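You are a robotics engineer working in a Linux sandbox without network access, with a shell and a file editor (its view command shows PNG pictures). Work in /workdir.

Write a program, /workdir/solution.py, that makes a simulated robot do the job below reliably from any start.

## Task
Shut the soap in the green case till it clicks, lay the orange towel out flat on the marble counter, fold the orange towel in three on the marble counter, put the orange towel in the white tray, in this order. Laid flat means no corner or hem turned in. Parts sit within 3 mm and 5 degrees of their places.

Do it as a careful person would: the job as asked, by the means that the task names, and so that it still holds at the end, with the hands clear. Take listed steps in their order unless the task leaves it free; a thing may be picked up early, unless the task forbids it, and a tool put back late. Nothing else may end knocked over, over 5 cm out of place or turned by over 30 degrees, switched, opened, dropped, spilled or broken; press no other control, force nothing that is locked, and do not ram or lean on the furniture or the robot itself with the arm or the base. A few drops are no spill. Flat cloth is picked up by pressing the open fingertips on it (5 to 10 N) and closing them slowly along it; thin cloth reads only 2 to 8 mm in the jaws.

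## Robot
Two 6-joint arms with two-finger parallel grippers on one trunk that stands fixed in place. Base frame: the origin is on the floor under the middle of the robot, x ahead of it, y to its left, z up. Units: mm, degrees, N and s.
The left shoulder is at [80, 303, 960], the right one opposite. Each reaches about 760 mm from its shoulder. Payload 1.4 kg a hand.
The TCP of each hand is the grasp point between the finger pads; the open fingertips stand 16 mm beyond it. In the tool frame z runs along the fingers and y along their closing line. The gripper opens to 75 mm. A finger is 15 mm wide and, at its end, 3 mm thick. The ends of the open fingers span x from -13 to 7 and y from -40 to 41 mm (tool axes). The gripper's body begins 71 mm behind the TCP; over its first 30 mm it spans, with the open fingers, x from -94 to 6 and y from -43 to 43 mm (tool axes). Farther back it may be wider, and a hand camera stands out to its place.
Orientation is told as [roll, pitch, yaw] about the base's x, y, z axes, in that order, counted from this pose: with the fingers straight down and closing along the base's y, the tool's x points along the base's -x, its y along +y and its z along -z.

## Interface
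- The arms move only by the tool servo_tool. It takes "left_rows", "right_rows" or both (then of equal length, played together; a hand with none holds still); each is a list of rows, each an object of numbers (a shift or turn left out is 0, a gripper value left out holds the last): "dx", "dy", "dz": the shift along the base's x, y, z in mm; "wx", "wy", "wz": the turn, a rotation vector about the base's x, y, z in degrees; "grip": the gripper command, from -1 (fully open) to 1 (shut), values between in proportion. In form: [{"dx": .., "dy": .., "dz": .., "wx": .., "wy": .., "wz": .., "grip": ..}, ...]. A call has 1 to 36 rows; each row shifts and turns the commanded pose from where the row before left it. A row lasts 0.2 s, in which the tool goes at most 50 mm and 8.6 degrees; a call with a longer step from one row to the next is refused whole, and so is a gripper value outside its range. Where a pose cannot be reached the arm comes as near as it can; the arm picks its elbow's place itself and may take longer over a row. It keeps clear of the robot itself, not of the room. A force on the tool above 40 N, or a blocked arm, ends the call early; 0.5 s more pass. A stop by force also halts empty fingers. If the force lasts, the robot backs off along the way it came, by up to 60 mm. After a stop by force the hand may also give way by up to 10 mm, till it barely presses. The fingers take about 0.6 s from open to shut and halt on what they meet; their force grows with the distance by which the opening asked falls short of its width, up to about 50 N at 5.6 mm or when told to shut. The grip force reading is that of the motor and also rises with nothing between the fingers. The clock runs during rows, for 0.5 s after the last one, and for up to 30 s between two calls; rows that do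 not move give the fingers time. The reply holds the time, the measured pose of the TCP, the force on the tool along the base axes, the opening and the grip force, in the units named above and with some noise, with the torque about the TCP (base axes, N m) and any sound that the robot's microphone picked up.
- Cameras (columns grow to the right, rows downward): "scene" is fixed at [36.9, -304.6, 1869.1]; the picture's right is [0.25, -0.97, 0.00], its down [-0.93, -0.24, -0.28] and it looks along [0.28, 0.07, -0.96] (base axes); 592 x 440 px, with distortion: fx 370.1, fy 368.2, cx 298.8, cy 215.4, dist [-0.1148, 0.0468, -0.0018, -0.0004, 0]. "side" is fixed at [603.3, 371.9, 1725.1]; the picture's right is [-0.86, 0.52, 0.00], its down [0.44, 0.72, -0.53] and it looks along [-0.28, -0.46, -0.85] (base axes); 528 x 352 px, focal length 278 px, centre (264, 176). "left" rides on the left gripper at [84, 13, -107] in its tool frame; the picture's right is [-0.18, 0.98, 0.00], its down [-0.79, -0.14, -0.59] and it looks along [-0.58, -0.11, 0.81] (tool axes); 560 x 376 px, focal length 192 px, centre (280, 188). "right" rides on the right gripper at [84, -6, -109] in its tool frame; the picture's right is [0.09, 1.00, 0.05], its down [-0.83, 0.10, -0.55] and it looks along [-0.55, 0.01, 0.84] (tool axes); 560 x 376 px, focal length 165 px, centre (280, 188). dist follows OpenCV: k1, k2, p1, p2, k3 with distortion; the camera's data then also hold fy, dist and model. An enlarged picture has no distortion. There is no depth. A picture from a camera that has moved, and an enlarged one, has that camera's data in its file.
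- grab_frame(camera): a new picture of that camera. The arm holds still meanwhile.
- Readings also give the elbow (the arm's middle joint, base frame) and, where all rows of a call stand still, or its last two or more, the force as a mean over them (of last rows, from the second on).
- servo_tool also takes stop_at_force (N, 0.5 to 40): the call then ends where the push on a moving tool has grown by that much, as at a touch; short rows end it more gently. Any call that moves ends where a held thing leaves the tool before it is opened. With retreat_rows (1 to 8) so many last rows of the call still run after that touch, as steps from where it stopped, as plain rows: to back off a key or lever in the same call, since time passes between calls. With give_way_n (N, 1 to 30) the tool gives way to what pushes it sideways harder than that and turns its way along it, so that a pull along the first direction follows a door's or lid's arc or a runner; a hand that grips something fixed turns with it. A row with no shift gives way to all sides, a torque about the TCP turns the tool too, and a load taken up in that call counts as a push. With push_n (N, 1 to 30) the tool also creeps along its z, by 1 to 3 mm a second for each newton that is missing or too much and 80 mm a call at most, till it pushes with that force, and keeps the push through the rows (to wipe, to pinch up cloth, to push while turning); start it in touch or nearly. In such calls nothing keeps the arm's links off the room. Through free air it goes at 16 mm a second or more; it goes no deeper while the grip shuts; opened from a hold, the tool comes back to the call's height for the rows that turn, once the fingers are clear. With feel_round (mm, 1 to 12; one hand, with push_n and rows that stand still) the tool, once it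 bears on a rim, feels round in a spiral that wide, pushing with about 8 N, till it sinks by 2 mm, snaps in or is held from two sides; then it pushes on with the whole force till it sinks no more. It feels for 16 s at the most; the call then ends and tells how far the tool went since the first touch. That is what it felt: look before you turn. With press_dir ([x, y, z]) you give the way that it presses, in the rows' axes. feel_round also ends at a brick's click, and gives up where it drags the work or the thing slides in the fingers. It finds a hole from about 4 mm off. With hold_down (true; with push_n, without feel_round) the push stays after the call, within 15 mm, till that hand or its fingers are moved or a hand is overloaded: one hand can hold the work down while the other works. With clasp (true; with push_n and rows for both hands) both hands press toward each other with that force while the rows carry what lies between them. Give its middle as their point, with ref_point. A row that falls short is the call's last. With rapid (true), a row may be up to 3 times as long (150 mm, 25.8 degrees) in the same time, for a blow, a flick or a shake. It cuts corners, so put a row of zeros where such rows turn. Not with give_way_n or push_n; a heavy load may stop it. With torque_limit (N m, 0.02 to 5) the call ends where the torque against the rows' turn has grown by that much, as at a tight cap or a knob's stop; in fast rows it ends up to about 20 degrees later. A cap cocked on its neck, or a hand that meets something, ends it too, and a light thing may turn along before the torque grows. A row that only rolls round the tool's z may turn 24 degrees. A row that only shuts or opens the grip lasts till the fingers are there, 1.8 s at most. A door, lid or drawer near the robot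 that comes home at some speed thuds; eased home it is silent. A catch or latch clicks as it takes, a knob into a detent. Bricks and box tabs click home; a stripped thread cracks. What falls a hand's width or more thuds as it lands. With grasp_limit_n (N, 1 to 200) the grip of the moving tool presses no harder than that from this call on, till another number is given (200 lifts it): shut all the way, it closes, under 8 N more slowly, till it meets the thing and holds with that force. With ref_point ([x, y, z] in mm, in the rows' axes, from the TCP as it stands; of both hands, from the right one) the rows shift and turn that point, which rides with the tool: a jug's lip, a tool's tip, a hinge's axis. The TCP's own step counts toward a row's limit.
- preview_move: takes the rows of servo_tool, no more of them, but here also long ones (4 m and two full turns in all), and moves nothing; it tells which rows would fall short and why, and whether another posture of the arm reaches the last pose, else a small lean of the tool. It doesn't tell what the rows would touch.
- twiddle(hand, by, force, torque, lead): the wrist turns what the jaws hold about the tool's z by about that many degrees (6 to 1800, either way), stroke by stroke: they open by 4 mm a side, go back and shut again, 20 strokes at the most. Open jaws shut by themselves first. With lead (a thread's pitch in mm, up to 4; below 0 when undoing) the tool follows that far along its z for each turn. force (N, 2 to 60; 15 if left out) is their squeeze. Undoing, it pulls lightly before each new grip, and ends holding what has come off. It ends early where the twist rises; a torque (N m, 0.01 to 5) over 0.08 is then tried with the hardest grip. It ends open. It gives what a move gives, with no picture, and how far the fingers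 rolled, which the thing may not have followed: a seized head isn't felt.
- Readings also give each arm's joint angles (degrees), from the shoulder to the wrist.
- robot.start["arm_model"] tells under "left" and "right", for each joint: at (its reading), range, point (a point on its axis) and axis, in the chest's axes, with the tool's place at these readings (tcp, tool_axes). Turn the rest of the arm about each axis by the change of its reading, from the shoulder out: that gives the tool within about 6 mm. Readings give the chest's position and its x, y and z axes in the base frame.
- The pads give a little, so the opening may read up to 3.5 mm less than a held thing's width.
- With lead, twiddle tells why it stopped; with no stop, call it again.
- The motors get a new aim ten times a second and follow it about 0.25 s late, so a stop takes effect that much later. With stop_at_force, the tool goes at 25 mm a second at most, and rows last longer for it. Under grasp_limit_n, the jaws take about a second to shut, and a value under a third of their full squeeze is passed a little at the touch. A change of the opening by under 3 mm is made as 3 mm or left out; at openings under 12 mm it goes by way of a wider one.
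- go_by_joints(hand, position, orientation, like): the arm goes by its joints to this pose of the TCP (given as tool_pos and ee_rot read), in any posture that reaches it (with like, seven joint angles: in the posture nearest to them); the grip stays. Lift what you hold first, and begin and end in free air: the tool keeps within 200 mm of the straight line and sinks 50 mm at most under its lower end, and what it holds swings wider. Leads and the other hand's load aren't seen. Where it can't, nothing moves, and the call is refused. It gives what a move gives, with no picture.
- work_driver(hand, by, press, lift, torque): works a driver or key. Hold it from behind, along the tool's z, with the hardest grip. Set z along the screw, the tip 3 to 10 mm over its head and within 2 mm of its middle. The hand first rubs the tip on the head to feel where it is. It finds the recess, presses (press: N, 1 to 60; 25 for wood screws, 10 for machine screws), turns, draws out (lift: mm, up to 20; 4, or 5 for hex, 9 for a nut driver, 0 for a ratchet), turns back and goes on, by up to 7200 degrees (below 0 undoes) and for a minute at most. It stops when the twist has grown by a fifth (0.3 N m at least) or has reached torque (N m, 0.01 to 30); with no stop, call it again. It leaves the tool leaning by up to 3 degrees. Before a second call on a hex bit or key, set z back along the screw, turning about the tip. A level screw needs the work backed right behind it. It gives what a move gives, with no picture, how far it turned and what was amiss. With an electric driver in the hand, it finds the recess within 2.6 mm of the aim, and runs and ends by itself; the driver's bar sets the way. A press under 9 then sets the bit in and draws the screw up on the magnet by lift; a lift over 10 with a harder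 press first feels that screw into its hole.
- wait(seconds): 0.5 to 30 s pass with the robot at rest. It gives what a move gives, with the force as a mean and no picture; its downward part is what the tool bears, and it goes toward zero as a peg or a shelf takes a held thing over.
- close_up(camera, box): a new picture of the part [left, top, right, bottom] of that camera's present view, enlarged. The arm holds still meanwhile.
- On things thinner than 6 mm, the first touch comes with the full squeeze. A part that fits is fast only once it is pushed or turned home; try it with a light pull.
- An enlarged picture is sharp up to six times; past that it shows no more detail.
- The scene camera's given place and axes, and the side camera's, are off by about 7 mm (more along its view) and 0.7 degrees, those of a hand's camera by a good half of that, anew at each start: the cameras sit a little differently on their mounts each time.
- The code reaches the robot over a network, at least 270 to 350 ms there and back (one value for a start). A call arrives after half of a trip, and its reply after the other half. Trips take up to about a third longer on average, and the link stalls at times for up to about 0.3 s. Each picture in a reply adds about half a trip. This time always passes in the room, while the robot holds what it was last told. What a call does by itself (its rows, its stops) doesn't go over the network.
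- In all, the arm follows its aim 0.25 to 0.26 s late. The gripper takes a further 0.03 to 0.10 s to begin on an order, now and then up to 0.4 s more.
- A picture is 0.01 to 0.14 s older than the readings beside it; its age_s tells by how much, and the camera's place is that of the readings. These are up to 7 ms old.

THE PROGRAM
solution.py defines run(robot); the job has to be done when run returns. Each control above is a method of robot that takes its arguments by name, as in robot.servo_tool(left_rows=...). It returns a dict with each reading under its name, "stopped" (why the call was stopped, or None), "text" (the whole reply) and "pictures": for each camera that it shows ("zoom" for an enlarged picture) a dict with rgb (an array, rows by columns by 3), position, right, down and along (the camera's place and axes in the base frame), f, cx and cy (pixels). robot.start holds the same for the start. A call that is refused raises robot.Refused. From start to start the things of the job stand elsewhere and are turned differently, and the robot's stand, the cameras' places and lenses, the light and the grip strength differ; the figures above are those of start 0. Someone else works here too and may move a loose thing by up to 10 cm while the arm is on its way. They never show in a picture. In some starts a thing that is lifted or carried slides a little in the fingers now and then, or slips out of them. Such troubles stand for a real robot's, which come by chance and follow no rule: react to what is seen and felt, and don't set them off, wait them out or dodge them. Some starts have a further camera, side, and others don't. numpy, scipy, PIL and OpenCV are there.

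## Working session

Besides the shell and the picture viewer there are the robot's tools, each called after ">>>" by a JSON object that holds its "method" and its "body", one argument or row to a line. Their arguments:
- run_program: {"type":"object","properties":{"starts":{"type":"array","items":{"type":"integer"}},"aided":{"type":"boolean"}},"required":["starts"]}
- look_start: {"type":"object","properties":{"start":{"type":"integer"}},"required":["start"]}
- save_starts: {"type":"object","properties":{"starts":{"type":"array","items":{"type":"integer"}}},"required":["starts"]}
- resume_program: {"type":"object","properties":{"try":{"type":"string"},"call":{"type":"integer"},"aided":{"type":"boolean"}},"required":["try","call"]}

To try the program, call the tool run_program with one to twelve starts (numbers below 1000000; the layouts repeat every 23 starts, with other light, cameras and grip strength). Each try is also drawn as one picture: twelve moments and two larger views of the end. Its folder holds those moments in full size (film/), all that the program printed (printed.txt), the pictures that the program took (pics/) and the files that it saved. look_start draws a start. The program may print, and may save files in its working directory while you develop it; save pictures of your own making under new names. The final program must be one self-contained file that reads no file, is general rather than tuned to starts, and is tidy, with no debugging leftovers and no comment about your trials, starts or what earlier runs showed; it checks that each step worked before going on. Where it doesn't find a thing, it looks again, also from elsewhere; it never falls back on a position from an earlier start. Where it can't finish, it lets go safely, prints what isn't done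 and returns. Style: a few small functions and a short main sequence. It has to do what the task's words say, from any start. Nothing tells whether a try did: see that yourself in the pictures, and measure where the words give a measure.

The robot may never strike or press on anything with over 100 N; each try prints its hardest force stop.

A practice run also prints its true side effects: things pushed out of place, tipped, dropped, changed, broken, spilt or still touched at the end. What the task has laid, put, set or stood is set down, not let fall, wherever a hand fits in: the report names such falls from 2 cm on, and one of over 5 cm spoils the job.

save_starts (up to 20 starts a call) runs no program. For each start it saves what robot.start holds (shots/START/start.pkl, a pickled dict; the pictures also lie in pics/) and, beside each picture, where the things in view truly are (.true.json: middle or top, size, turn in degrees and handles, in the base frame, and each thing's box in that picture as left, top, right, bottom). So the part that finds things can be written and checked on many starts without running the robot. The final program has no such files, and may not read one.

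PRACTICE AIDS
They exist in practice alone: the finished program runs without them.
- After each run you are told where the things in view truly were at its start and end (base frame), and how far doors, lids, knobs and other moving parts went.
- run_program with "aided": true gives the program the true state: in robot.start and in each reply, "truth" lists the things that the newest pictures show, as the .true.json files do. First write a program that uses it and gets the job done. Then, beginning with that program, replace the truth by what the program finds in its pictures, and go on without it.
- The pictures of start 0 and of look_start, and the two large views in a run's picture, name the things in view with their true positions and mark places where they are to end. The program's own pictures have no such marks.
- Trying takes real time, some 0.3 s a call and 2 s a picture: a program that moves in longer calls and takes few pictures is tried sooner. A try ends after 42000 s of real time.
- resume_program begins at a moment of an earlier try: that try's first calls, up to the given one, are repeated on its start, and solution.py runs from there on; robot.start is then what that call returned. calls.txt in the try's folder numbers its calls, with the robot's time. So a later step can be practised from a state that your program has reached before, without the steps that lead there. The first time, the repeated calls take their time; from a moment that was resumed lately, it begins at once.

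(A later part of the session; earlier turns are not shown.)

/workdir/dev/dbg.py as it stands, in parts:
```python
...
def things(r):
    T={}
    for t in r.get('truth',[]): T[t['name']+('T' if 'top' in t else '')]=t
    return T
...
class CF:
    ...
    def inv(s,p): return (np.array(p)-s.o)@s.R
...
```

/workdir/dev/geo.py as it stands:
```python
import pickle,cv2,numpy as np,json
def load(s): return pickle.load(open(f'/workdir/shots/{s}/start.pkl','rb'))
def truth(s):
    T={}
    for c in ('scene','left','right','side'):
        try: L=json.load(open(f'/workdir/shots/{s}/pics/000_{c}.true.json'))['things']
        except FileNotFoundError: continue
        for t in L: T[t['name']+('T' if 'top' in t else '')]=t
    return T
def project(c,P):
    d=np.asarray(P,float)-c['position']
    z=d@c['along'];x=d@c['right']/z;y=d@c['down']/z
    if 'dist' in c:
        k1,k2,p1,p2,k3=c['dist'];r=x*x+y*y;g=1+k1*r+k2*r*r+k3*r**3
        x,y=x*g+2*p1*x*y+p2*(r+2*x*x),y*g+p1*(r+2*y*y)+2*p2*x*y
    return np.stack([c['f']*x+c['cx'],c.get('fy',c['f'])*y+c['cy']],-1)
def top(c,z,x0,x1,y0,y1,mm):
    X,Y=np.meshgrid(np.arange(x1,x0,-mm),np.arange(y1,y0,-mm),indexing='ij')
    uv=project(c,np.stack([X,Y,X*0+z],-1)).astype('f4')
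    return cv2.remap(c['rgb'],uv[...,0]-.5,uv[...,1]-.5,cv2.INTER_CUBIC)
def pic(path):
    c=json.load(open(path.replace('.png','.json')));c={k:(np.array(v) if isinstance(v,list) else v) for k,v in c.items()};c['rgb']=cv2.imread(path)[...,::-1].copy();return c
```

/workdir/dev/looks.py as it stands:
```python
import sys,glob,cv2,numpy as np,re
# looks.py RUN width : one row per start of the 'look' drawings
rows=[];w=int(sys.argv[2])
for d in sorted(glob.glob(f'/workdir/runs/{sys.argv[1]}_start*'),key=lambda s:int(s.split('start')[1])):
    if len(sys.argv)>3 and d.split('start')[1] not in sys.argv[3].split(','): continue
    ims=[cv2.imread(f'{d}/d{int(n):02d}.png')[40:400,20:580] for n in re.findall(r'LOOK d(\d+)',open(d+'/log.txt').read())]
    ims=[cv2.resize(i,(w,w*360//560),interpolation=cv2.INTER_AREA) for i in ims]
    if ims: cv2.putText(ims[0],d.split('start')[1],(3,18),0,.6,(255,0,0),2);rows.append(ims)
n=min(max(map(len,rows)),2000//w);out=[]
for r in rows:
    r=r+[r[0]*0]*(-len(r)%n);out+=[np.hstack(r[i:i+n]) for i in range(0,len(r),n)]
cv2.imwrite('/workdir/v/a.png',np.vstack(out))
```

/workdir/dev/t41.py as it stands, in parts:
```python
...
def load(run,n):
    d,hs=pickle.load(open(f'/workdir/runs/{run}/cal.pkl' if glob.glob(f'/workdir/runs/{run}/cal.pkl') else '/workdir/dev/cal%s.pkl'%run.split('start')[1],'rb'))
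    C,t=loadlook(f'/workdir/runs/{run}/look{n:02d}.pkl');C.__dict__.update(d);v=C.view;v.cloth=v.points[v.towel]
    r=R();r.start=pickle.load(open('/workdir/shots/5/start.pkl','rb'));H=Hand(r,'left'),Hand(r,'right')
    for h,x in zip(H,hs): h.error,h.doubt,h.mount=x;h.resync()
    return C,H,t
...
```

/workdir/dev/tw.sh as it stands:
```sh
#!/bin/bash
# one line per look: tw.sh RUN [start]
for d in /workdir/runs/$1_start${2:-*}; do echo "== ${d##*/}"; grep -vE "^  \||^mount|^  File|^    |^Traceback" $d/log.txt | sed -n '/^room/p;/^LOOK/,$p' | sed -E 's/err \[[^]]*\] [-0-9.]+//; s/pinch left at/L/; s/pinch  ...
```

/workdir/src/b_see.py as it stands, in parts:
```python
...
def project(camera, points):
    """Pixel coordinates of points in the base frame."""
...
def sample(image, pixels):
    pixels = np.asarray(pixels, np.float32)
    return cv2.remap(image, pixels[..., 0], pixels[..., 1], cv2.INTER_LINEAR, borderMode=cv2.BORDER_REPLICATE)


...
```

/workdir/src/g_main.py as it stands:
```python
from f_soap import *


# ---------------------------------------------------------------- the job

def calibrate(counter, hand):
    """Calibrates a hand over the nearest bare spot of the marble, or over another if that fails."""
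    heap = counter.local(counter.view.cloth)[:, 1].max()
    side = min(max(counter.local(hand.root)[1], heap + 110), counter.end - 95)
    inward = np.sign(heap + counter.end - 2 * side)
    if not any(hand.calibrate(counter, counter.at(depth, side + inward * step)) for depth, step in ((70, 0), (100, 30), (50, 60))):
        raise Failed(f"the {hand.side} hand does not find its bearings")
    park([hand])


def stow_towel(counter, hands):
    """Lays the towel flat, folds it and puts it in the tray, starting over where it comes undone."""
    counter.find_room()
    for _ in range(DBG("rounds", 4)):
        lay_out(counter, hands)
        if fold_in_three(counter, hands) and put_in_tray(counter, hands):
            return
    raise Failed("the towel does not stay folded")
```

>>> {"method": "run_program", "body": {
  "starts": [27,3,13,7],
  "aided": true
}}

```text
start 27: the program ran to its end; ended at 1324 s after 669 calls; force stops 0; side effects: none; picture: runs/053_start27/film.png
truly, at the start (base frame, mm): green soap case middle [567.0, 48.0, 779.0], turned -2.0 degrees; small soap cake middle [448.0, 60.0, 781.0], turned -125.0 degrees; soap case lid middle [643.0, 37.0, 780.0], turned 173.0 degrees; orange towel middle [583.0, -489.0, 783.0], its own corners [[526.0, -412.0, 767.0], [663.0, -468.0, 767.0], [716.0, -468.0, 805.0], [507.0, -578.0, 767.0]], 31% lying open; marble counter top [530.0, 71.0, 764.0], turned -84.0 degrees; white tray top [533.0, 245.0, 768.0], turned 8.0 degrees; white tray middle [533.0, 245.0, 776.0], turned 8.0 degrees; blue face flannel middle [665.0, 476.0, 769.0], its own corners [[643.0, 384.0, 767.0], [644.0, 386.0, 773.0], [614.0, 551.0, 773.0], [611.0, 550.0, 767.0]], 56% lying open; soap board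 middle [561.0, 50.0, 767.0], turned -2.0 degrees
truly, at the end (base frame, mm): green soap case middle [491.0, 48.0, 779.0], turned 59.0 degrees; small soap cake middle [491.0, 50.0, 785.0], turned -121.0 degrees; soap case lid middle [491.0, 48.0, 792.0], turned -121.0 degrees; orange towel middle [515.0, -244.0, 768.0], its own corners [[626.0, -45.0, 767.0], [626.0, -438.0, 779.0], [398.0, -433.0, 759.0], [390.0, -56.0, 775.0]], 95% lying open; marble counter top [530.0, 71.0, 764.0], turned -84.0 degrees; white tray top [533.0, 245.0, 768.0], turned 8.0 degrees; soap board middle [561.0, 49.0, 767.0], turned -1.0 degrees; tablet middle [700.0, -329.0, 771.0], turned 6.0 degrees; medicine cup middle [729.0, -442.0, 784.0], turned 6.0 degrees; tablet middle [696.0, -285.0, 771.0], turned 8.0 degrees; tablet counting tray middle [713.0, -282.0, 769.0], turned -84.0 degrees; tablet middle [689.0, -240.0, 771.0], turned 6.0 degrees; tablet middle [737.0, -325.0, 771.0], turned 6.0 degrees; tablet middle [733.0, -281.0, 771.0], turned 6.0 degrees; top hearing drawer middle [583.0, -139.0, 582.0], slid to 0.0 (shut 0.0, open 380.0); grey face flannel middle [595.0, -716.0, 769.0], its own corners [[704.0, -735.0, 767.0], [702.0, -734.0, 773.0], [510.0, -781.0, 773.0], [511.0, -784.0, 767.0]], 57% lying open
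truly, parts that move: top hearing drawer slides from 0 (shut) to 380 (open) mm: 0 at the start, 0 to 0 on the way, 0 at the end; crusher lever turns from 0 (shut) to 80 (open) degrees: 80 at the start, 80 to 80 on the way, 80 at the end; monday lid turns from 0 (shut) to 115 (open) degrees: -0 at the start, -0 to -0 on the way, -0 at the end; tuesday lid turns from 0 (shut) to 115 (open) degrees: -0 at the start, -0 to -0 on the way, -0 at the end; sunday lid turns from 0 (shut) to 115 (open) degrees: -0 at the start, -0 to -0 on the way, -0 at the end; wednesday lid turns from 0 (shut) to 115 (open) degrees: -0 at the start, -0 to -0 on the way, -0 at the end; top tablet drawer slides from 0 (shut) to 380 (open) mm: 0 at the start, 0 to 0 on the way, 0 at the end; water thermometer power button slides from 0 (shut) to 3 (open) mm: -0 at the start, -0 to -0 on the way, -0 at the end
[0.32, 0.34, 0.38, 0.47, 0.75, 0.78, 0.2, 0.29, 0.49, 0.54, 0.56, 0.46, 0.45, 0.6] click 642s Failed('the towel does not lie flat')

start 3: the program ran to its end; ended at 1198 s after 641 calls; force stops 1, the hardest at 85 N; side effects: crusher tipped; crusher was pushed out of place; crusher lever was changed; picture: runs/053_start3/film.png
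truly, at the start (base frame, mm): green soap case middle [393.0, -56.0, 771.0], turned -36.0 degrees; small soap cake middle [326.0, -19.0, 773.0], turned 5.0 degrees; soap case lid middle [520.0, 1.0, 772.0], turned -63.0 degrees; orange towel middle [451.0, -612.0, 774.0], its own corners [[401.0, -529.0, 759.0], [531.0, -604.0, 759.0], [612.0, -592.0, 762.0], [363.0, -696.0, 761.0]], 32% lying open; marble counter top [392.0, -6.0, 756.0], turned -87.0 degrees; white tray top [403.0, 177.0, 760.0], turned 1.0 degrees; white tray middle [403.0, 177.0, 768.0], turned 1.0 degrees; blue face flannel middle [544.0, 392.0, 761.0], its own corners [[519.0, 302.0, 759.0], [519.0, 304.0, 764.0], [497.0, 470.0, 764.0], [493.0, 469.0, 759.0]], 56% lying open; tablet counting tray middle [559.0, -367.0, 761.0], turned -87.0 degrees; medicine cup middle [567.0, -527.0, 776.0], turned 3.0 degrees; comb middle [588.0, 205.0, 758.0], turned -89.0 degrees; water jug middle [621.0, 551.0, 823.0], turned 23.0 degrees; medicine cup middle [637.0, -523.0, 776.0], turned 3.0 degrees; electric toothbrush middle [697.0, 411.0, 869.0], turned -87.0 degrees; denture tablet middle [483.0, 657.0, 762.0], turned 3.0 degrees; tablet crusher middle [585.0, -157.0, 789.0], turned -7.0 degrees
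truly, at the end (base frame, mm): green soap case middle [386.0, -51.0, 771.0], turned -50.0 degrees; small soap cake middle [381.0, -51.0, 777.0], turned 131.0 degrees; soap case lid middle [551.0, -7.0, 769.0], turned -95.0 degrees; orange towel middle [384.0, 163.0, 770.0], its own corners [[296.0, 243.0, 783.0], [272.0, 137.0, 770.0], [493.0, 99.0, 769.0], [504.0, 197.0, 779.0]], 33% lying open; marble counter top [392.0, -6.0, 756.0], turned -87.0 degrees; white tray top [403.0, 177.0, 760.0], turned 1.0 degrees; folded glasses middle [328.0, 752.0, 776.0], turned -47.0 degrees
truly, parts that move: top hearing drawer slides from 0 (shut) to 380 (open) mm: 0 at the start, 0 to 0 on the way, 0 at the end; crusher lever turns from 0 (shut) to 80 (open) degrees: 80 at the start, 69.8 to 80 on the way, 69.8 at the end; sunday lid turns from 0 (shut) to 115 (open) degrees: -0 at the start, -0 to -0 on the way, -0 at the end; monday lid turns from 0 (shut) to 115 (open) degrees: -0 at the start, -0 to -0 on the way, -0 at the end; tuesday lid turns from 0 (shut) to 115 (open) degrees: -0 at the start, -0 to -0 on the way, -0 at the end; wednesday lid turns from 0 (shut) to 115 (open) degrees: -0 at the start, -0 to -0 on the way, -0 at the end; top tablet drawer slides from 0 (shut) to 380 (open) mm: 0 at the start, 0 to 0 on the way, 0 at the end; hearing aid dryer start button slides from 0 (shut) to 3 (open) mm: -0 at the start, -0 to -0 on the way, -0 at the end
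[0.33, 0.35, 0.46, 0.49, 0.45, 0.9, 0.91, 0.91, 0.91, 0.92, 0.95, 1.0, 0.77, 0.71, 0.43, 0.38, 0.36, 0.35] the soap, its case or its lid is not in sight done 1193s

start 13: the program ran to its end; ended at 553 s after 293 calls; force stops 0; side effects: none; picture: runs/053_start13/film.png
truly, at the start (base frame, mm): green soap case middle [385.0, 215.0, 773.0], turned -7.0 degrees; small soap cake middle [307.0, 197.0, 775.0], turned -96.0 degrees; soap case lid middle [485.0, 198.0, 774.0], turned 173.0 degrees; orange towel middle [443.0, -338.0, 776.0], its own corners [[409.0, -248.0, 761.0], [522.0, -342.0, 761.0], [605.0, -348.0, 766.0], [321.0, -403.0, 762.0]], 33% lying open; marble counter top [415.0, 237.0, 758.0], turned -86.0 degrees; white tray top [417.0, 397.0, 762.0], turned 0.0 degrees; white tray middle [417.0, 397.0, 770.0], turned 0.0 degrees; tablet counting tray middle [574.0, -128.0, 763.0], turned -117.0 degrees; soap board middle [408.0, 211.0, 761.0], turned -5.0 degrees; medicine cup middle [595.0, -283.0, 778.0], turned 4.0 degrees; blue face flannel middle [564.0, 636.0, 763.0], its own corners [[539.0, 546.0, 761.0], [540.0, 547.0, 766.0], [516.0, 713.0, 766.0], [513.0, 712.0, 761.0]], 56% lying open; tablet crusher middle [586.0, 91.0, 791.0], turned -19.0 degrees; crusher lever middle [610.0, 161.0, 902.0], turned to 80.0 degrees (shut 0.0, open 80.0); comb middle [627.0, 414.0, 760.0], turned -90.0 degrees; medicine cup middle [665.0, -279.0, 778.0], turned 4.0 degrees; top tablet drawer middle [434.0, 453.0, 576.0], slid to 0.0 (shut 0.0, open 380.0)
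truly, at the end (base frame, mm): green soap case middle [386.0, 230.0, 773.0], turned -7.0 degrees; small soap cake middle [386.0, 229.0, 779.0], turned -7.0 degrees; soap case lid middle [386.0, 230.0, 786.0], turned 173.0 degrees; orange towel middle [415.0, 388.0, 773.0], its own corners [[542.0, 336.0, 766.0], [536.0, 439.0, 782.0], [317.0, 451.0, 781.0], [317.0, 339.0, 770.0]], 33% lying open; marble counter top [415.0, 237.0, 758.0], turned -86.0 degrees; white tray top [417.0, 397.0, 762.0], turned 0.0 degrees; grey face flannel middle [455.0, -547.0, 763.0], its own corners [[561.0, -579.0, 761.0], [560.0, -578.0, 766.0], [363.0, -601.0, 766.0], [363.0, -604.0, 761.0]], 55% lying open; white tray middle [417.0, 397.0, 770.0], turned 0.0 degrees
truly, parts that move: crusher lever turns from 0 (shut) to 80 (open) degrees: 80 at the start, 80 to 80 on the way, 80 at the end; top tablet drawer slides from 0 (shut) to 380 (open) mm: 0 at the start, 0 to 0 on the way, 0 at the end; top hearing drawer slides from 0 (shut) to 380 (open) mm: 25.4 at the start, 25.4 to 25.4 on the way, 25.4 at the end; sunday lid turns from 0 (shut) to 115 (open) degrees: -0 at the start, -0 to -0 on the way, -0 at the end; monday lid turns from 0 (shut) to 115 (open) degrees: -0 at the start, -0 to -0 on the way, -0 at the end; tuesday lid turns from 0 (shut) to 115 (open) degrees: -0 at the start, -0 to -0 on the way, -0 at the end; wednesday lid turns from 0 (shut) to 115 (open) degrees: -0 at the start, -0 to -0 on the way, -0 at the end; water thermometer power button slides from 0 (shut) to 3 (open) mm: -0 at the start, -0 to -0 on the way, -0 at the end
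[0.34, 0.5, 0.62, 0.98, 1.03, 1.03, 0.74, 0.69, 0.42, 0.37, 0.34] click 172s done 549s

start 7: the program ran to its end; ended at 814 s after 406 calls; force stops 0; side effects: none; picture: runs/053_start7/film.png
truly, at the start (base frame, mm): green soap case middle [444.0, 135.0, 779.0], turned -5.0 degrees; small soap cake middle [353.0, 107.0, 781.0], turned 53.0 degrees; soap case lid middle [522.0, 87.0, 780.0], turned 174.0 degrees; orange towel middle [420.0, -437.0, 784.0], its own corners [[366.0, -356.0, 767.0], [498.0, -424.0, 767.0], [580.0, -411.0, 772.0], [335.0, -520.0, 768.0]], 31% lying open; marble counter top [462.0, 152.0, 764.0], turned -92.0 degrees; white tray top [482.0, 333.0, 768.0], turned -2.0 degrees; white tray middle [482.0, 333.0, 777.0], turned -2.0 degrees; tablet counting tray middle [605.0, -222.0, 769.0], turned -89.0 degrees; soap board middle [451.0, 143.0, 767.0], turned -10.0 degrees; medicine cup middle [573.0, -373.0, 784.0], turned 25.0 degrees; tablet crusher middle [610.0, 9.0, 797.0], turned -24.0 degrees; crusher lever middle [640.0, 76.0, 908.0], turned to 80.0 degrees (shut 0.0, open 80.0); blue face flannel middle [647.0, 536.0, 770.0], its own corners [[614.0, 448.0, 767.0], [615.0, 450.0, 773.0], [606.0, 617.0, 773.0], [603.0, 617.0, 767.0]], 56% lying open; top hearing drawer middle [457.0, -63.0, 582.0], slid to 30.6 (shut 0.0, open 380.0)
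truly, at the end (base frame, mm): green soap case middle [449.0, 144.0, 779.0], turned -6.0 degrees; small soap cake middle [448.0, 142.0, 786.0], turned 175.0 degrees; soap case lid middle [449.0, 144.0, 792.0], turned 174.0 degrees; orange towel middle [458.0, 334.0, 779.0], its own corners [[576.0, 398.0, 788.0], [588.0, 309.0, 776.0], [365.0, 267.0, 778.0], [342.0, 383.0, 790.0]], 35% lying open; marble counter top [462.0, 152.0, 764.0], turned -92.0 degrees; white tray top [482.0, 333.0, 768.0], turned -2.0 degrees; grey face flannel middle [429.0, -632.0, 770.0], its own corners [[531.0, -674.0, 767.0], [530.0, -673.0, 773.0], [333.0, -676.0, 773.0], [332.0, -680.0, 767.0]], 55% lying open
truly, parts that move: crusher lever turns from 0 (shut) to 80 (open) degrees: 80 at the start, 80 to 80 on the way, 80 at the end; top hearing drawer slides from 0 (shut) to 380 (open) mm: 30.6 at the start, 30.6 to 30.6 on the way, 30.6 at the end; sunday lid turns from 0 (shut) to 115 (open) degrees: -0 at the start, -0 to -0 on the way, -0 at the end; monday lid turns from 0 (shut) to 115 (open) degrees: -0 at the start, -0 to -0 on the way, -0 at the end; tuesday lid turns from 0 (shut) to 115 (open) degrees: -0 at the start, -0 to -0 on the way, -0 at the end; wednesday lid turns from 0 (shut) to 115 (open) degrees: -0 at the start, -0 to -0 on the way, -0 at the end; saturday lid turns from 0 (shut) to 115 (open) degrees: -0 at the start, -0 to -0 on the way, -0 at the end; friday lid turns from 0 (shut) to 115 (open) degrees: -0 at the start, -0 to -0 on the way, -0 at the end
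[0.33, 0.36, 0.58, 0.51, 0.36, 0.73, 0.93, 1.0, 1.01, 0.79, 0.72, 0.44, 0.38, 0.37] click 192s done 810s
```

```bash
cd /workdir && python dev/looks.py 053 220 && dev/tw.sh 053 27; dev/tw.sh 053 3
```

```text
== 053_start27
room -15 -245 253 robot [-374.7 52.4 -765 ] 
d65 648s 0.32 209x145 g21 r0.77 0.31 R [92 -450] y-109 l0 c0 42 w 0 stopped: ["right hand out of reach approached as far as the arm can: row 1 (row 1: the arm can't take that pose from this posture; short by 0 mm and 6 degrees)"] 
d66 674s 0.34 215x147 g25 r0.53 0.34 R [110 -456] y-108 l0 c0 43 w 5.2 stopped: ["right hand out of reach approached as far as the arm can: row 1 (row 1: the arm can't take that pose from this posture; short by 26 mm and 5 degrees
d67 709s 0.38 199x199 g32 r0.46 0.37 ns R [64 -678] y-80 l30 c0 21 w 5.6 
d68 752s 0.47 172x293 g56 r0.33 0.47 pair [350 1] L [102 -47] y-50 l20 c0 35 w 5.6 ns R [24 -336] y-117 l0 c1 27 w 3.5 
d69 813s 0.75 239x308 g49 r0.25 0.73 pair [344 0] L [32 -81] y-28 l20 c0 35 w 5.9 ns R [23 -390] y-125 l0 c1 27 w 4.2 
d70 875s 0.78 233x316 g26 r0.31 0.75 ns R [210 -401] y-9 l25 c2 33 w 4.2 stopped: ["right hand out of reach approached as far as the arm can: row 18 (row 18: the arm can't take that pose from this posture; short by 11 mm and 3 deg
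d71 907s 0.20 169x112 g25 r0.51 0.19 stopped: ['right hand out of reach approached as far as the arm can: row 24 (row 24: joint 4 at its end (1 is at the shoulder); short by 9 mm and 3 degrees)'] stopped: ['right hand out of reach
d72 952s 0.29 145x210 g41 r0.35 0.28 R [168 -284] y112 l1 c0 55 w 10.8 
d73 995s 0.49 203x248 g58 r0.35 0.47 pair [341 37] R [181 -347] y105 l0 c3 27 w 4.9 
d74 1042s 0.54 160x343 g58 r0.11 0.52 L [121 -71] y-40 l30 c3 40 w 5.6 R [121 -450] y-67 l5 c1 34 w 7.3 
d75 1113s 0.56 158x363 g32 r0.11 0.54 R [69 -183] y-15 l0 c0 34 w 4.5 
d76 1153s 0.46 138x319 g9 r0.39 0.45 pair [390 3] pair [385 3] L [95 -77] y-62 l25 c0 39 w 4.2 R [135 -406] y-52 l5 c2 41 w 6.6 
d77 1223s 0.45 131x361 g33 r0.21 0.44 R [81 -220] y0 l0 c3 33 w 5.6 
d78 1268s 0.60 154x359 g22 r0.11 0.57 pair [384 1] L [103 -76] y-52 l25 c3 40 w 4.2 ns R [65 -410] y-125 l0 c2 18 w 5.9 a_arm.Failed: the towel does not lie flat 

== 053_start3
room -84 -314 252 robot [-217.4 32.9 -765 ] 
d47 478s 0.33 219x145 g18 r0.34 0.32 R [121 -543] y-109 l0 c0 37 w 5.5 
d48 549s 0.35 156x237 g33 r0.23 0.35 R [59 -378] y-91 l0 c2 38 w 6.2 
d49 593s 0.46 131x341 g36 r0.27 0.45 L [118 -88] y-55 l10 c2 20 w 6.6 R [117 -448] y-68 l0 c0 48 w 5.9 
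d50 662s 0.49 131x395 g51 r0.29 0.49 R [104 -279] y2 l0 c1 21 w 5.5 
d51 705s 0.45 133x338 g38 r0.19 0.45 pair [375 1] pair [404 51] L [108 -122] y-58 l15 c1 22 w 5.9 R [95 -447] y-140 l0 c0 33 w 5.9 
d52 772s 0.90 224x383 g10 r0.24 0.87 smooth 19 ns R [195 -281] y2 l5 c3 190 slid [-32.8 -4.4 9.5] 
d53 795s 0.91 228x375 g9 r0.15 0.89 smooth -9 ns R [67 -282] y1 l5 c1 175 slid [38.5 2.1 9.3] 
d54 820s 0.91 229x375 g9 r0.16 0.89 smooth -9 ns R [66 -282] y1 l5 c1 176 slid [30.9 2 9.3] 
d55 842s 0.91 229x375 g9 r0.16 0.89 smooth -9 ns R [65 -282] y1 l5 c1 176 slid [31.6 1.5 9.5] 
d56 865s 0.92 230x375 g9 r0.15 0.89 pair [373 3] pair [369 1] ns L [36 -126] y-35 l10 c1 21 w 4.3 R [44 -449] y-136 l0 c0 34 w 4.3 
d57 925s 0.95 227x388 g3 r0.12 0.93 pair [392 0] pair [381 0] ns L [202 -105] y-78 l25 c2 43 (left hand): the force on the tool passed its limit at 85 [] w 4.3 R [214 -450] y-41 l0 c3 50 w 5.1 
d58 995s 1.00 238x390 g4 r0.06 0.98 ns R [38 -113] y-2 l0 c1 10 w 7.8 
d59 1025s 0.77 239x298 g17 r0.37 0.76 R [157 -169] y33 l0 c2 28 w 3.5 
d60 1054s 0.71 247x267 g6 r0.21 0.69 R [26 -465] y6 l0 c0 22 w 3.9 
d61 1083s 0.43 243x167 g19 r0.24 0.42 R [143 -397] y-31 l0 c3 36 w 4.3 
d62 1109s 0.38 254x138 g7 r0.11 0.36 tray [180.6 189.5 25 ] 2 0.039 R [70 -286] y92 l0 c0 60 w 11.7 tray [180.5 187 25 ] 2 0.026 
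d63 1152s 0.36 235x141 g12 r0.23 0.33 ns L [83 189] y-76 l0 c0 57 w 13.7 tray [180.3 177 25 ] 2 0.024 
d64 1193s 0.35 227x143 g12 r0.35 0.33 
```

View /workdir/v/a.png

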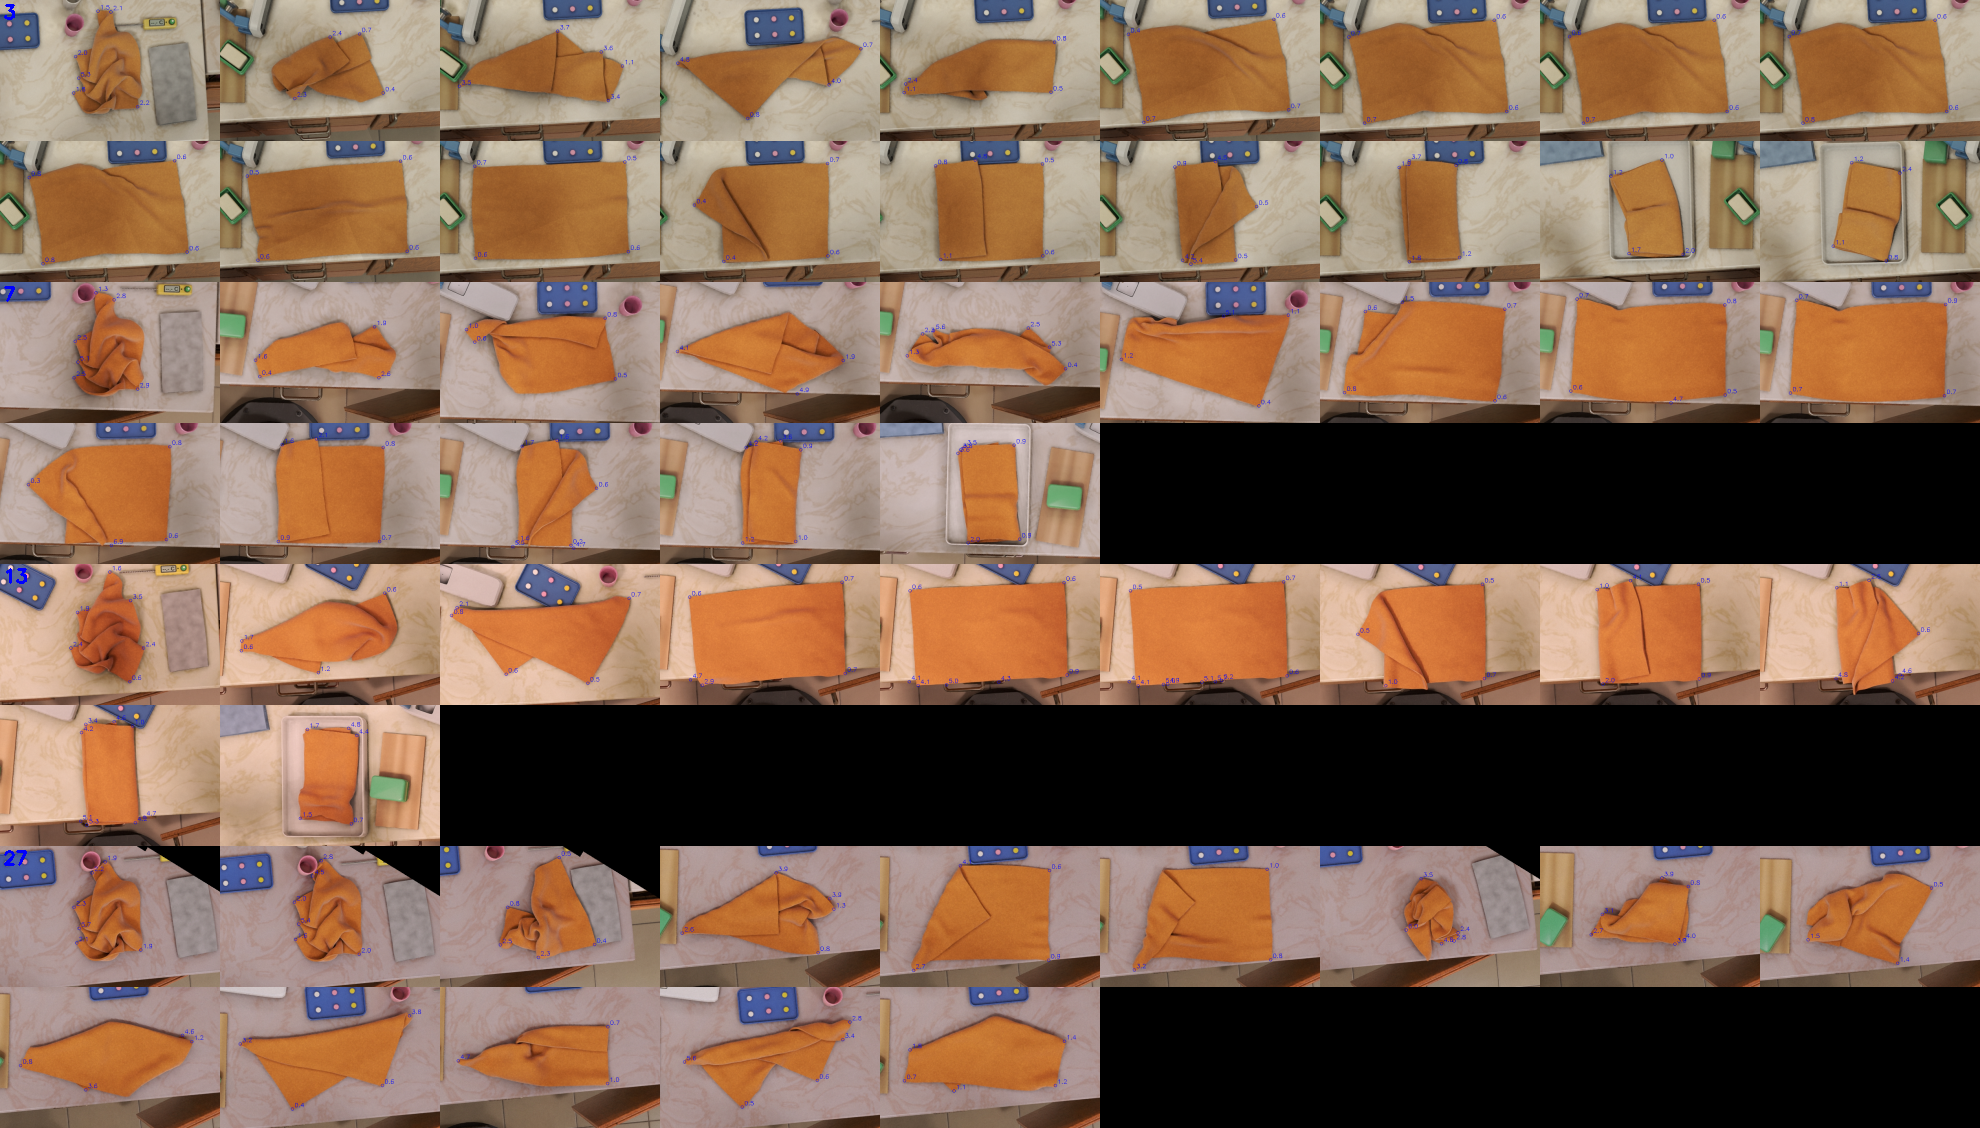

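```bash
cd /workdir && for s in 3; do sed '/^LOOK/,$d' runs/053_start$s/log.txt | grep -v '^$' | awk '/^  \|/{next}{print}' | sed -E 's/ +/ /g; s/\.0\b//g; s/\[ /[/g; s/\. / /g; s/,//g' | cut -c1-210 | head -70; done; grep -o "row [0-9]*: [^)]*)" runs/053_start27/short.txt; grep -E "right_joint" runs/053_start27/short.txt
```

```text
mount [-12.8 0.3 6.5] touch 2.2 -0.27
mount [-1.2 -2.2 0 ] touch 1.2 -0.09
room -84 -314 252 robot [-217.4 32.9 -765 ]
take 0 left -5
 soap -3 5 0% t0 100;w 35.5
 soap 1 1 0% t0 95; soap -2 -0 -1% t3 90; case 10 1 0% t0 94; soap 1 0 0% t0 93; case -0 -1 0% t0 97; down cake [3.2 2.4 40 ] 0 2 
 soap -0 0 0% t0 96; case 1 -0 0% t0 86; down cake [0.6 -0.8 23 ] 0 1 
 soap 0 0 0% t0 95; case 0 3 0% t0 74; soap 0 -0 0% t0 96; case -1 -0 0% t0 58; soap -0 0 0% t0 96; case 1 0 0% t0 79; down cake [1.4 -0.2 10 ] 0 2 
 free cake [2.2 0.4 6 ] 1 0 
 case -0 -2 0% t0 100; soap 2 -2 0% t0 100;seen [2 -0.3 4.3]
take 3 right -20
ns lid 2 2 0% t0 95;w 55.8
 lid 3 4 1% t8 89; case 9 1 1% t0 96; case -1 1 0% t0 96; down lid [0.4 -2.2 49 ] -1 2 
 case 1 -0 1% t0 96; down lid [-0.6 0.8 24 ] 0 2 
 down lid [3.6 0.1 21 ] 0 3 
 squeezed lid [5 -0.1 16 ] 0 5 case ([390 -54 771] -36 0)
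 free lid [5 -0.1 16 ] 0 5 
 pushed lid [10.8 0.4 15 ] 0 5 case ([392 -55 771] -36 0)
 30 lid [12.8 -0.4 15 ] 0 5 
take 3 right -20
ns lid -1 6 0% t4 95;w 55.8
 lid 2 -1 1% t4 94; free cake [4.8 -1.5 6 ] 0 0 
take 0 left -5
 soap -1 -1 1% t2 99;w 35.5
 soap -3 1 0% t0 94; soap 0 1 1% t2 92; case -0 -3 0% t0 96; down cake [0.7 4.2 38 ] 0 0 
 soap -0 -0 -1% t4 93; case -0 0 0% t0 89; down cake [1.6 1.2 20 ] 1 6 
 soap -0 0 0% t0 96; case -1 -1 0% t0 58; down cake [0.8 0.6 7 ] -1 2 
 free cake [0.8 0.6 6 ] 0 0 
 case -1 -1 0% t0 100; soap 1 -1 0% t0 100;seen [1.4 0.4 4.3]
take 3 right -20
ns lid -0 3 -1% t4 57;w 45.2
 free cake [0.8 0.6 6 ] 0 0 
 case -1 -1 0% t0 100; soap 1 -1 0% t0 100;seen [1.4 0.4 4.3]
take 3 right -20
ns lid 6 1 1% t0 66;w 29.6
 free cake [1.4 -0.2 6 ] 0 0 
row 1: the arm can't take that pose from this posture; short by 0.0 mm and 6.0 degrees)
row 1: the arm can't take that pose from this posture; short by 26.0 mm and 5.0 degrees)
row 18: the arm can't take that pose from this posture; short by 11.0 mm and 3.0 degrees)
row 24: joint 4 at its end (1 is at the shoulder)
right_joint angles: [-24.8, 53.9, 0.0, 67.6, 51.6, 86.9, 82.9]
right_joint angles: [-27.8, 33.7, 0.0, 17.2, 66.5, 85.7, -31.9]
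right_joint angles: [-34.9, 36.3, 0.0, 17.6, 76.9, 84.5, 99.6]
right_joint angles: [-39.9, 45.2, 0.0, 45.4, 85.8, 87.4, -83.5]
```

View /workdir/runs/053_start3/film.png

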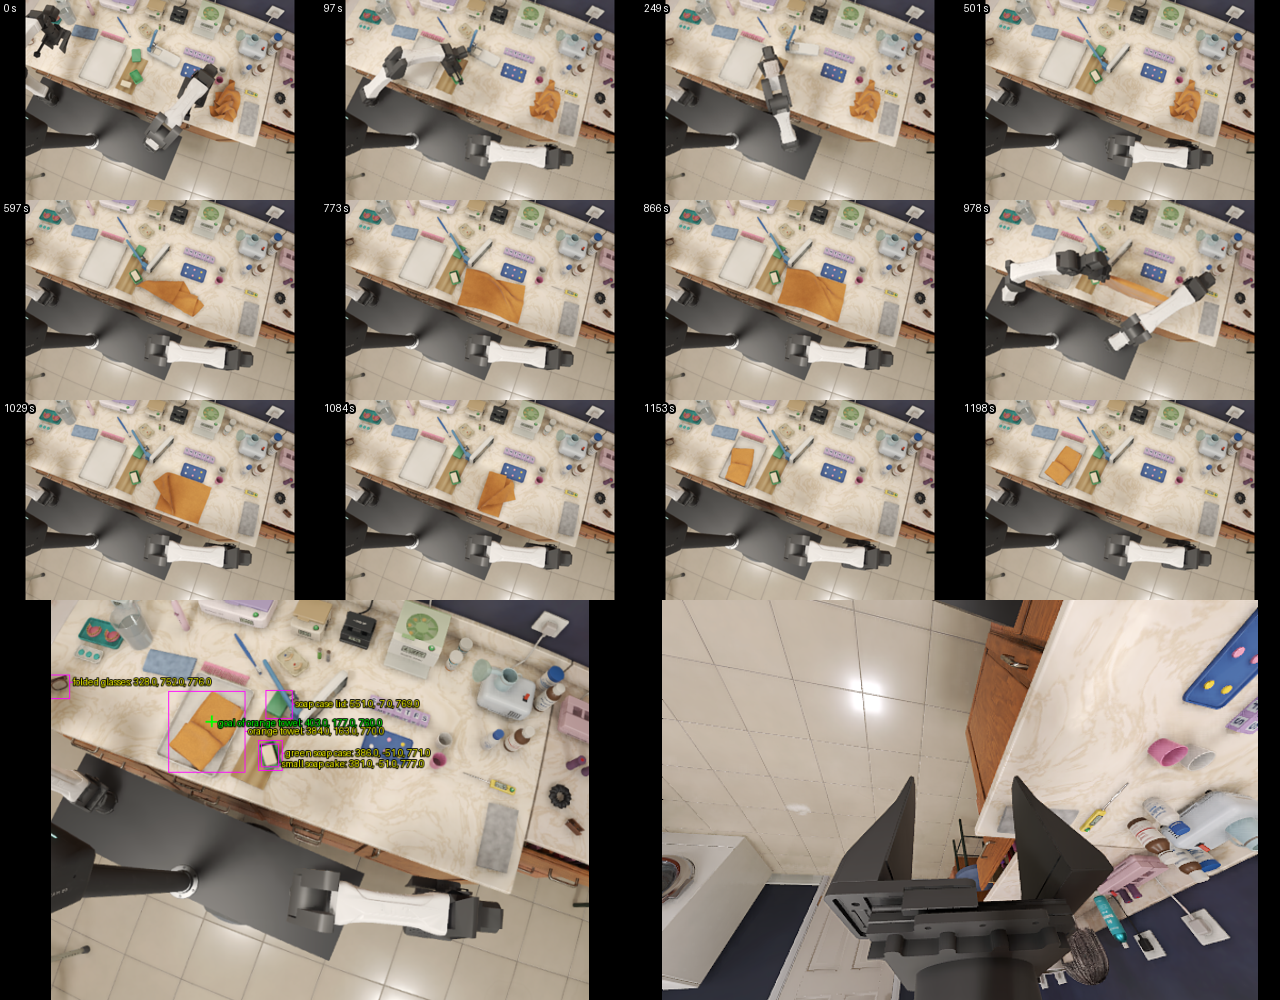

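```bash
cd /workdir/dev && cat fake.py | head -60; cat > t42.py <<'E'
import glob,json,numpy as np,sys,cv2
np.set_printoptions(suppress=True,linewidth=200,precision=0)
import dbg
for l in range(23):
    T={}
    for s in range(l,60,23):
        for f in glob.glob(f'/workdir/shots/{s}/pics/*.true.json'):
            j=json.load(open(f));j=j if isinstance(j,list) else j['things']
            for k,v in dbg.things({'truth':j}).items(): T.setdefault(k,v)
    c=dbg.CF(T);g=lambda n:(c.inv(T[n]['centre'])+[157,0,0],round(T[n].get('yaw',0)-c.yaw)) if n in T else None
    print(l,*[g(n) and '%s %d'%g(n) for n in('soap case lid','green soap case','small soap cake','crusher lever','tablet crusher')])
print(T.get('crusher lever'),T.get('tablet crusher'))
E
python t42.py
```

```text
import sys,glob,time; sys.path[:0]=['/workdir/dev','/workdir/src']
import hooks;hooks.DBG=lambda w,*a:(a[0] if w in('tries','rounds') else print(*a) if w=='say' and V else None)
V=0
from g_main import *
from geo import load,truth,pic
np.set_printoptions(suppress=True,precision=1)
class Fake:
    def __init__(s,n,c): s.start=load(n);s.c=c;s.r=dict(s.start,stopped=None,text='');s.n=0
    def grab_frame(s,camera): return {'pictures':{camera:s.c if camera=='scene' else s.start['pictures'][camera]}}
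    def close_up(s,camera,box): return {'pictures':{'zoom':s.grab_frame(camera)['pictures'][camera]}}
    def servo_tool(s,**k):
        s.r=dict(s.r)
        for h in('left','right'):
            for r in k.get(h+'_rows',[]):
                s.r[h+'_tool_pos']=np.add(s.r[h+'_tool_pos'],[r.get('d'+a,0) for a in 'xyz']);s.n+=1
                s.r[h+'_ee_rot']=(Rotation.from_rotvec([r.get('w'+a,0) for a in 'xyz'],degrees=True)*Rotation.from_euler('xyz',s.r[h+'_ee_rot'],degrees=True)).as_euler('xyz',degrees=True)
                if 'grip' in r: s.r[h+'_gripper_width']=max(8,37.5*(1-r['grip']))
        return s.r
def scenes():
    out={}
    for f in sorted(glob.glob('/workdir/runs/*_start*/pics/00[2-4]_scene.png')):
        if int(f[14:17])>=14 and int(f[14:17]) not in(30,31,32,33,34,35,49,50): out[int(f.split('start')[1].split('/')[0])]=f
    return {s:pic(f) for s,f in out.items()}
def make(s,c):
    R=Fake(s,c);H=Hand(R,'left'),Hand(R,'right');return Counter(R,H),H
if __name__=='__main__':
  for s,c in scenes().items():
    T=truth(s);C,H=make(s,c);m,y=find_tray(C);tr=T['white trayT']
    sh=Oblong(C.at(125,C.middle-10),C.yaw,245,135,5);p=plan_stack(H,sh,m,y);q=p or plan_stack(H,sh,C.at(130,C.end-85),C.yaw);r=p or plan_stack(H,sh._replace(middle=C.at(130,C.end-85)),m,y)
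    print(s,(m-tr['top']).round(),round(y-tr['yaw']),round(C.far),*[x and (x.hand.side[0],x.lean,round(x.turn)) for x in ((p,) if p else (q,r))],end=' | ')
  hooks.DBG=None;C.look();print(open_further(C,H,[],True),put_down(C,H))
0 [254.9 -66.3  14. ] 141 [137.3  -4.4  15. ] 80 [33.7  0.4 17. ] 26 None None
1 [261.6 -85.4  14. ] -129 [145.6 -41.   15. ] 1 [ 51.5 -66.3  17. ] 77 None None
2 [235.2 -55.2  15. ] -10 [147.1 -36.5  15. ] -23 [ 68.5 -25.4  16. ] -15 None None
3 [285.2   0.3  16. ] -66 [155.4 -50.   15. ] -39 [90.4 -9.5 17. ] 2 None [ 341.8 -160.9   33. ] -10
4 [264.7 -46.5  16. ] 167 [190.3 -27.6  15. ] -8 [74.2 -3.4 17. ] -131 [394.9 -80.3 144. ] -6 None
5 [232.1  -1.4  16. ] -162 [137.3  -7.7  16. ] 8 [46.5 13.2 17. ] -122 None None
6 [262.   -2.5  16. ] -56 [137.6 -65.1  15. ] 168 [ 65.1 -71.3  16. ] -4 None None
7 [219.2 -62.9  16. ] 176 [139.6 -17.6  15. ] -3 [ 49.6 -48.8  17. ] 55 [337.5 -69.7 144. ] 2 [ 309.9 -137.7   33. ] -22
8 [234.  -61.8  16. ] 7 [153.1 -15.6  15. ] 9 [ 43.4 -71.7  17. ] -77 [ 299.3 -129.3  143. ] -7 None
9 [228.9  -4.3  16. ] -178 [145.1 -55.2  15. ] -88 [ 65.8 -32.2  17. ] 11 None None
10 [251.2 -36.8  16. ] -169 [145.1 -56.   15. ] 17 [ 67.4 -81.7  17. ] 123 [363.1 -77.7 138. ] -7 [ 363.1 -151.2   27. ] 0
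11 [248.2 -40.3  15. ] 115 [132.2  -4.3  15. ] -97 [ 56.5 -69.4  16. ] -18 [402.1 -91.3 143. ] 3 [ 377.7 -160.7   32. ] -19
12 [242.3 -11.   16. ] -16 [155.  -18.9  15. ] 16 [ 54.8 -72.7  17. ] 132 None None
13 [224.1 -43.8  16. ] 169 [125.5 -19.9  15. ] -11 [ 46.5 -32.4  17. ] -100 [346.2 -89.4 144. ] -4 [ 317.4 -157.6   33. ] -23
14 [266.6 -66.8  14. ] -82 [166.1   0.1  15. ] 5 [ 47.8 -15.7  17. ] 96 None None
15 [280.   -1.3  16. ] -176 [147.4 -46.7  15. ] -25 [ 41.6 -10.   17. ] 154 None None
16 [283.5 -31.7  14. ] -164 [135.5  -8.9  15. ] -11 [ 66.9 -19.3  16. ] -4 None None
17 [218.  -87.5  15. ] 50 [136.3   5.5  15. ] -5 [ 63.9 -55.6  16. ] -4 None None
18 [276.9 -33.8  16. ] -9 [171.2  -4.3  15. ] 87 [ 33.5 -51.5  17. ] 158 None None
19 [259.3 -47.1  16. ] -147 [ 76.6 -92.3  12. ] -68 [61.9  3.3 17. ] -34 [322.8 -32.6 142. ] -5 None
20 [249.9 -52.6  16. ] 157 [128.  -44.1  15. ] 25 [ 71.7 -85.2  17. ] -149 None None
21 [244.5 -28.5  16. ] -100 [145.2 -47.8  15. ] -178 [ 64.6 -24.4  17. ] 157 None None
22 [243.  -24.1  16. ] -166 [162.2 -11.5  15. ] -9 [ 70.8 -60.3  17. ] 16 None None
None None
```

```bash
cd /workdir/dev && cat geo.py; cat > t43.py <<'E'
import sys; sys.path[:0]=['/workdir/dev','/workdir/src']
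from b_see import *
import geo,dbg
ims=[]
for s in range(23):
    T=geo.truth(s);c=dbg.CF(T);st=geo.load(s);cam=st['pictures']['scene']
    g=np.stack(np.meshgrid(np.arange(200,-300,-2.),np.arange(400,-100,-2.)),-1)
    P=c.o+np.concatenate([g[...,::-1],0*g[...,:1]],-1)@c.R.T
    im=sample(cam['rgb'],project(cam,P)).copy();cv2.putText(im,str(s),(3,18),0,.6,(255,0,0),2);ims.append(im)
ims.append(im*0)
cv2.imwrite('/workdir/v/a.png',np.vstack([np.hstack(ims[i:i+8]) for i in (0,8,16)])[...,::-1])
for s in (4,7,13,19): print(geo.truth(s).get('crusher lever'),geo.truth(s).get('tablet crusher'))
E
python t43.py
```

```text
import pickle,cv2,numpy as np,json
def load(s): return pickle.load(open(f'/workdir/shots/{s}/start.pkl','rb'))
def truth(s):
    T={}
    for c in ('scene','left','right','side'):
        try: L=json.load(open(f'/workdir/shots/{s}/pics/000_{c}.true.json'))['things']
        except FileNotFoundError: continue
        for t in L: T[t['name']+('T' if 'top' in t else '')]=t
    return T
def project(c,P):
    d=np.asarray(P,float)-c['position']
    z=d@c['along'];x=d@c['right']/z;y=d@c['down']/z
    if 'dist' in c:
        k1,k2,p1,p2,k3=c['dist'];r=x*x+y*y;g=1+k1*r+k2*r*r+k3*r**3
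        x,y=x*g+2*p1*x*y+p2*(r+2*x*x),y*g+p1*(r+2*y*y)+2*p2*x*y
    return np.stack([c['f']*x+c['cx'],c.get('fy',c['f'])*y+c['cy']],-1)
def top(c,z,x0,x1,y0,y1,mm):
    X,Y=np.meshgrid(np.arange(x1,x0,-mm),np.arange(y1,y0,-mm),indexing='ij')
    uv=project(c,np.stack([X,Y,X*0+z],-1)).astype('f4')
    return cv2.remap(c['rgb'],uv[...,0]-.5,uv[...,1]-.5,cv2.INTER_CUBIC)
def pic(path):
    c=json.load(open(path.replace('.png','.json')));c={k:(np.array(v) if isinstance(v,list) else v) for k,v in c.items()};c['rgb']=cv2.imread(path)[...,::-1].copy();return c
{'name': 'crusher lever', 'centre': [676.0, 7.0, 905.0], 'handles': [[674.0, -5.0, 1000.0]], 'moves': 'turns', 'axis': [-0.99, 0.13, 0.0], 'pivot': [678.0, 26.0, 816.0], 'now': 80.0, 'shut_open': [0.0, 80.0], 'box': [133, 152, 161, 218]} None
{'name': 'crusher lever', 'centre': [640.0, 76.0, 908.0], 'handles': [[635.0, 64.0, 1004.0]], 'moves': 'turns', 'axis': [-0.91, 0.41, 0.0], 'pivot': [648.0, 93.0, 819.0], 'now': 80.0, 'shut_open': [0.0, 80.0], 'box': [402, 122, 422, 183]} {'name': 'tablet crusher', 'centre': [610.0, 9.0, 797.0], 'size': [75.0, 210.0, 66.0], 'yaw': -24.0, 'tilt': 0, 'foot_top_z': [764.0, 830.0], 'box': [363, 174, 423, 224]}
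{'name': 'crusher lever', 'centre': [610.0, 161.0, 902.0], 'handles': [[606.0, 149.0, 997.0]], 'moves': 'turns', 'axis': [-0.95, 0.33, 0.0], 'pivot': [616.0, 178.0, 813.0], 'now': 80.0, 'shut_open': [0.0, 80.0], 'box': [409, 134, 430, 194]} {'name': 'tablet crusher', 'centre': [586.0, 91.0, 791.0], 'size': [75.0, 210.0, 66.0], 'yaw': -19.0, 'tilt': 0, 'foot_top_z': [758.0, 824.0], 'box': [367, 184, 430, 235]}
None None
```

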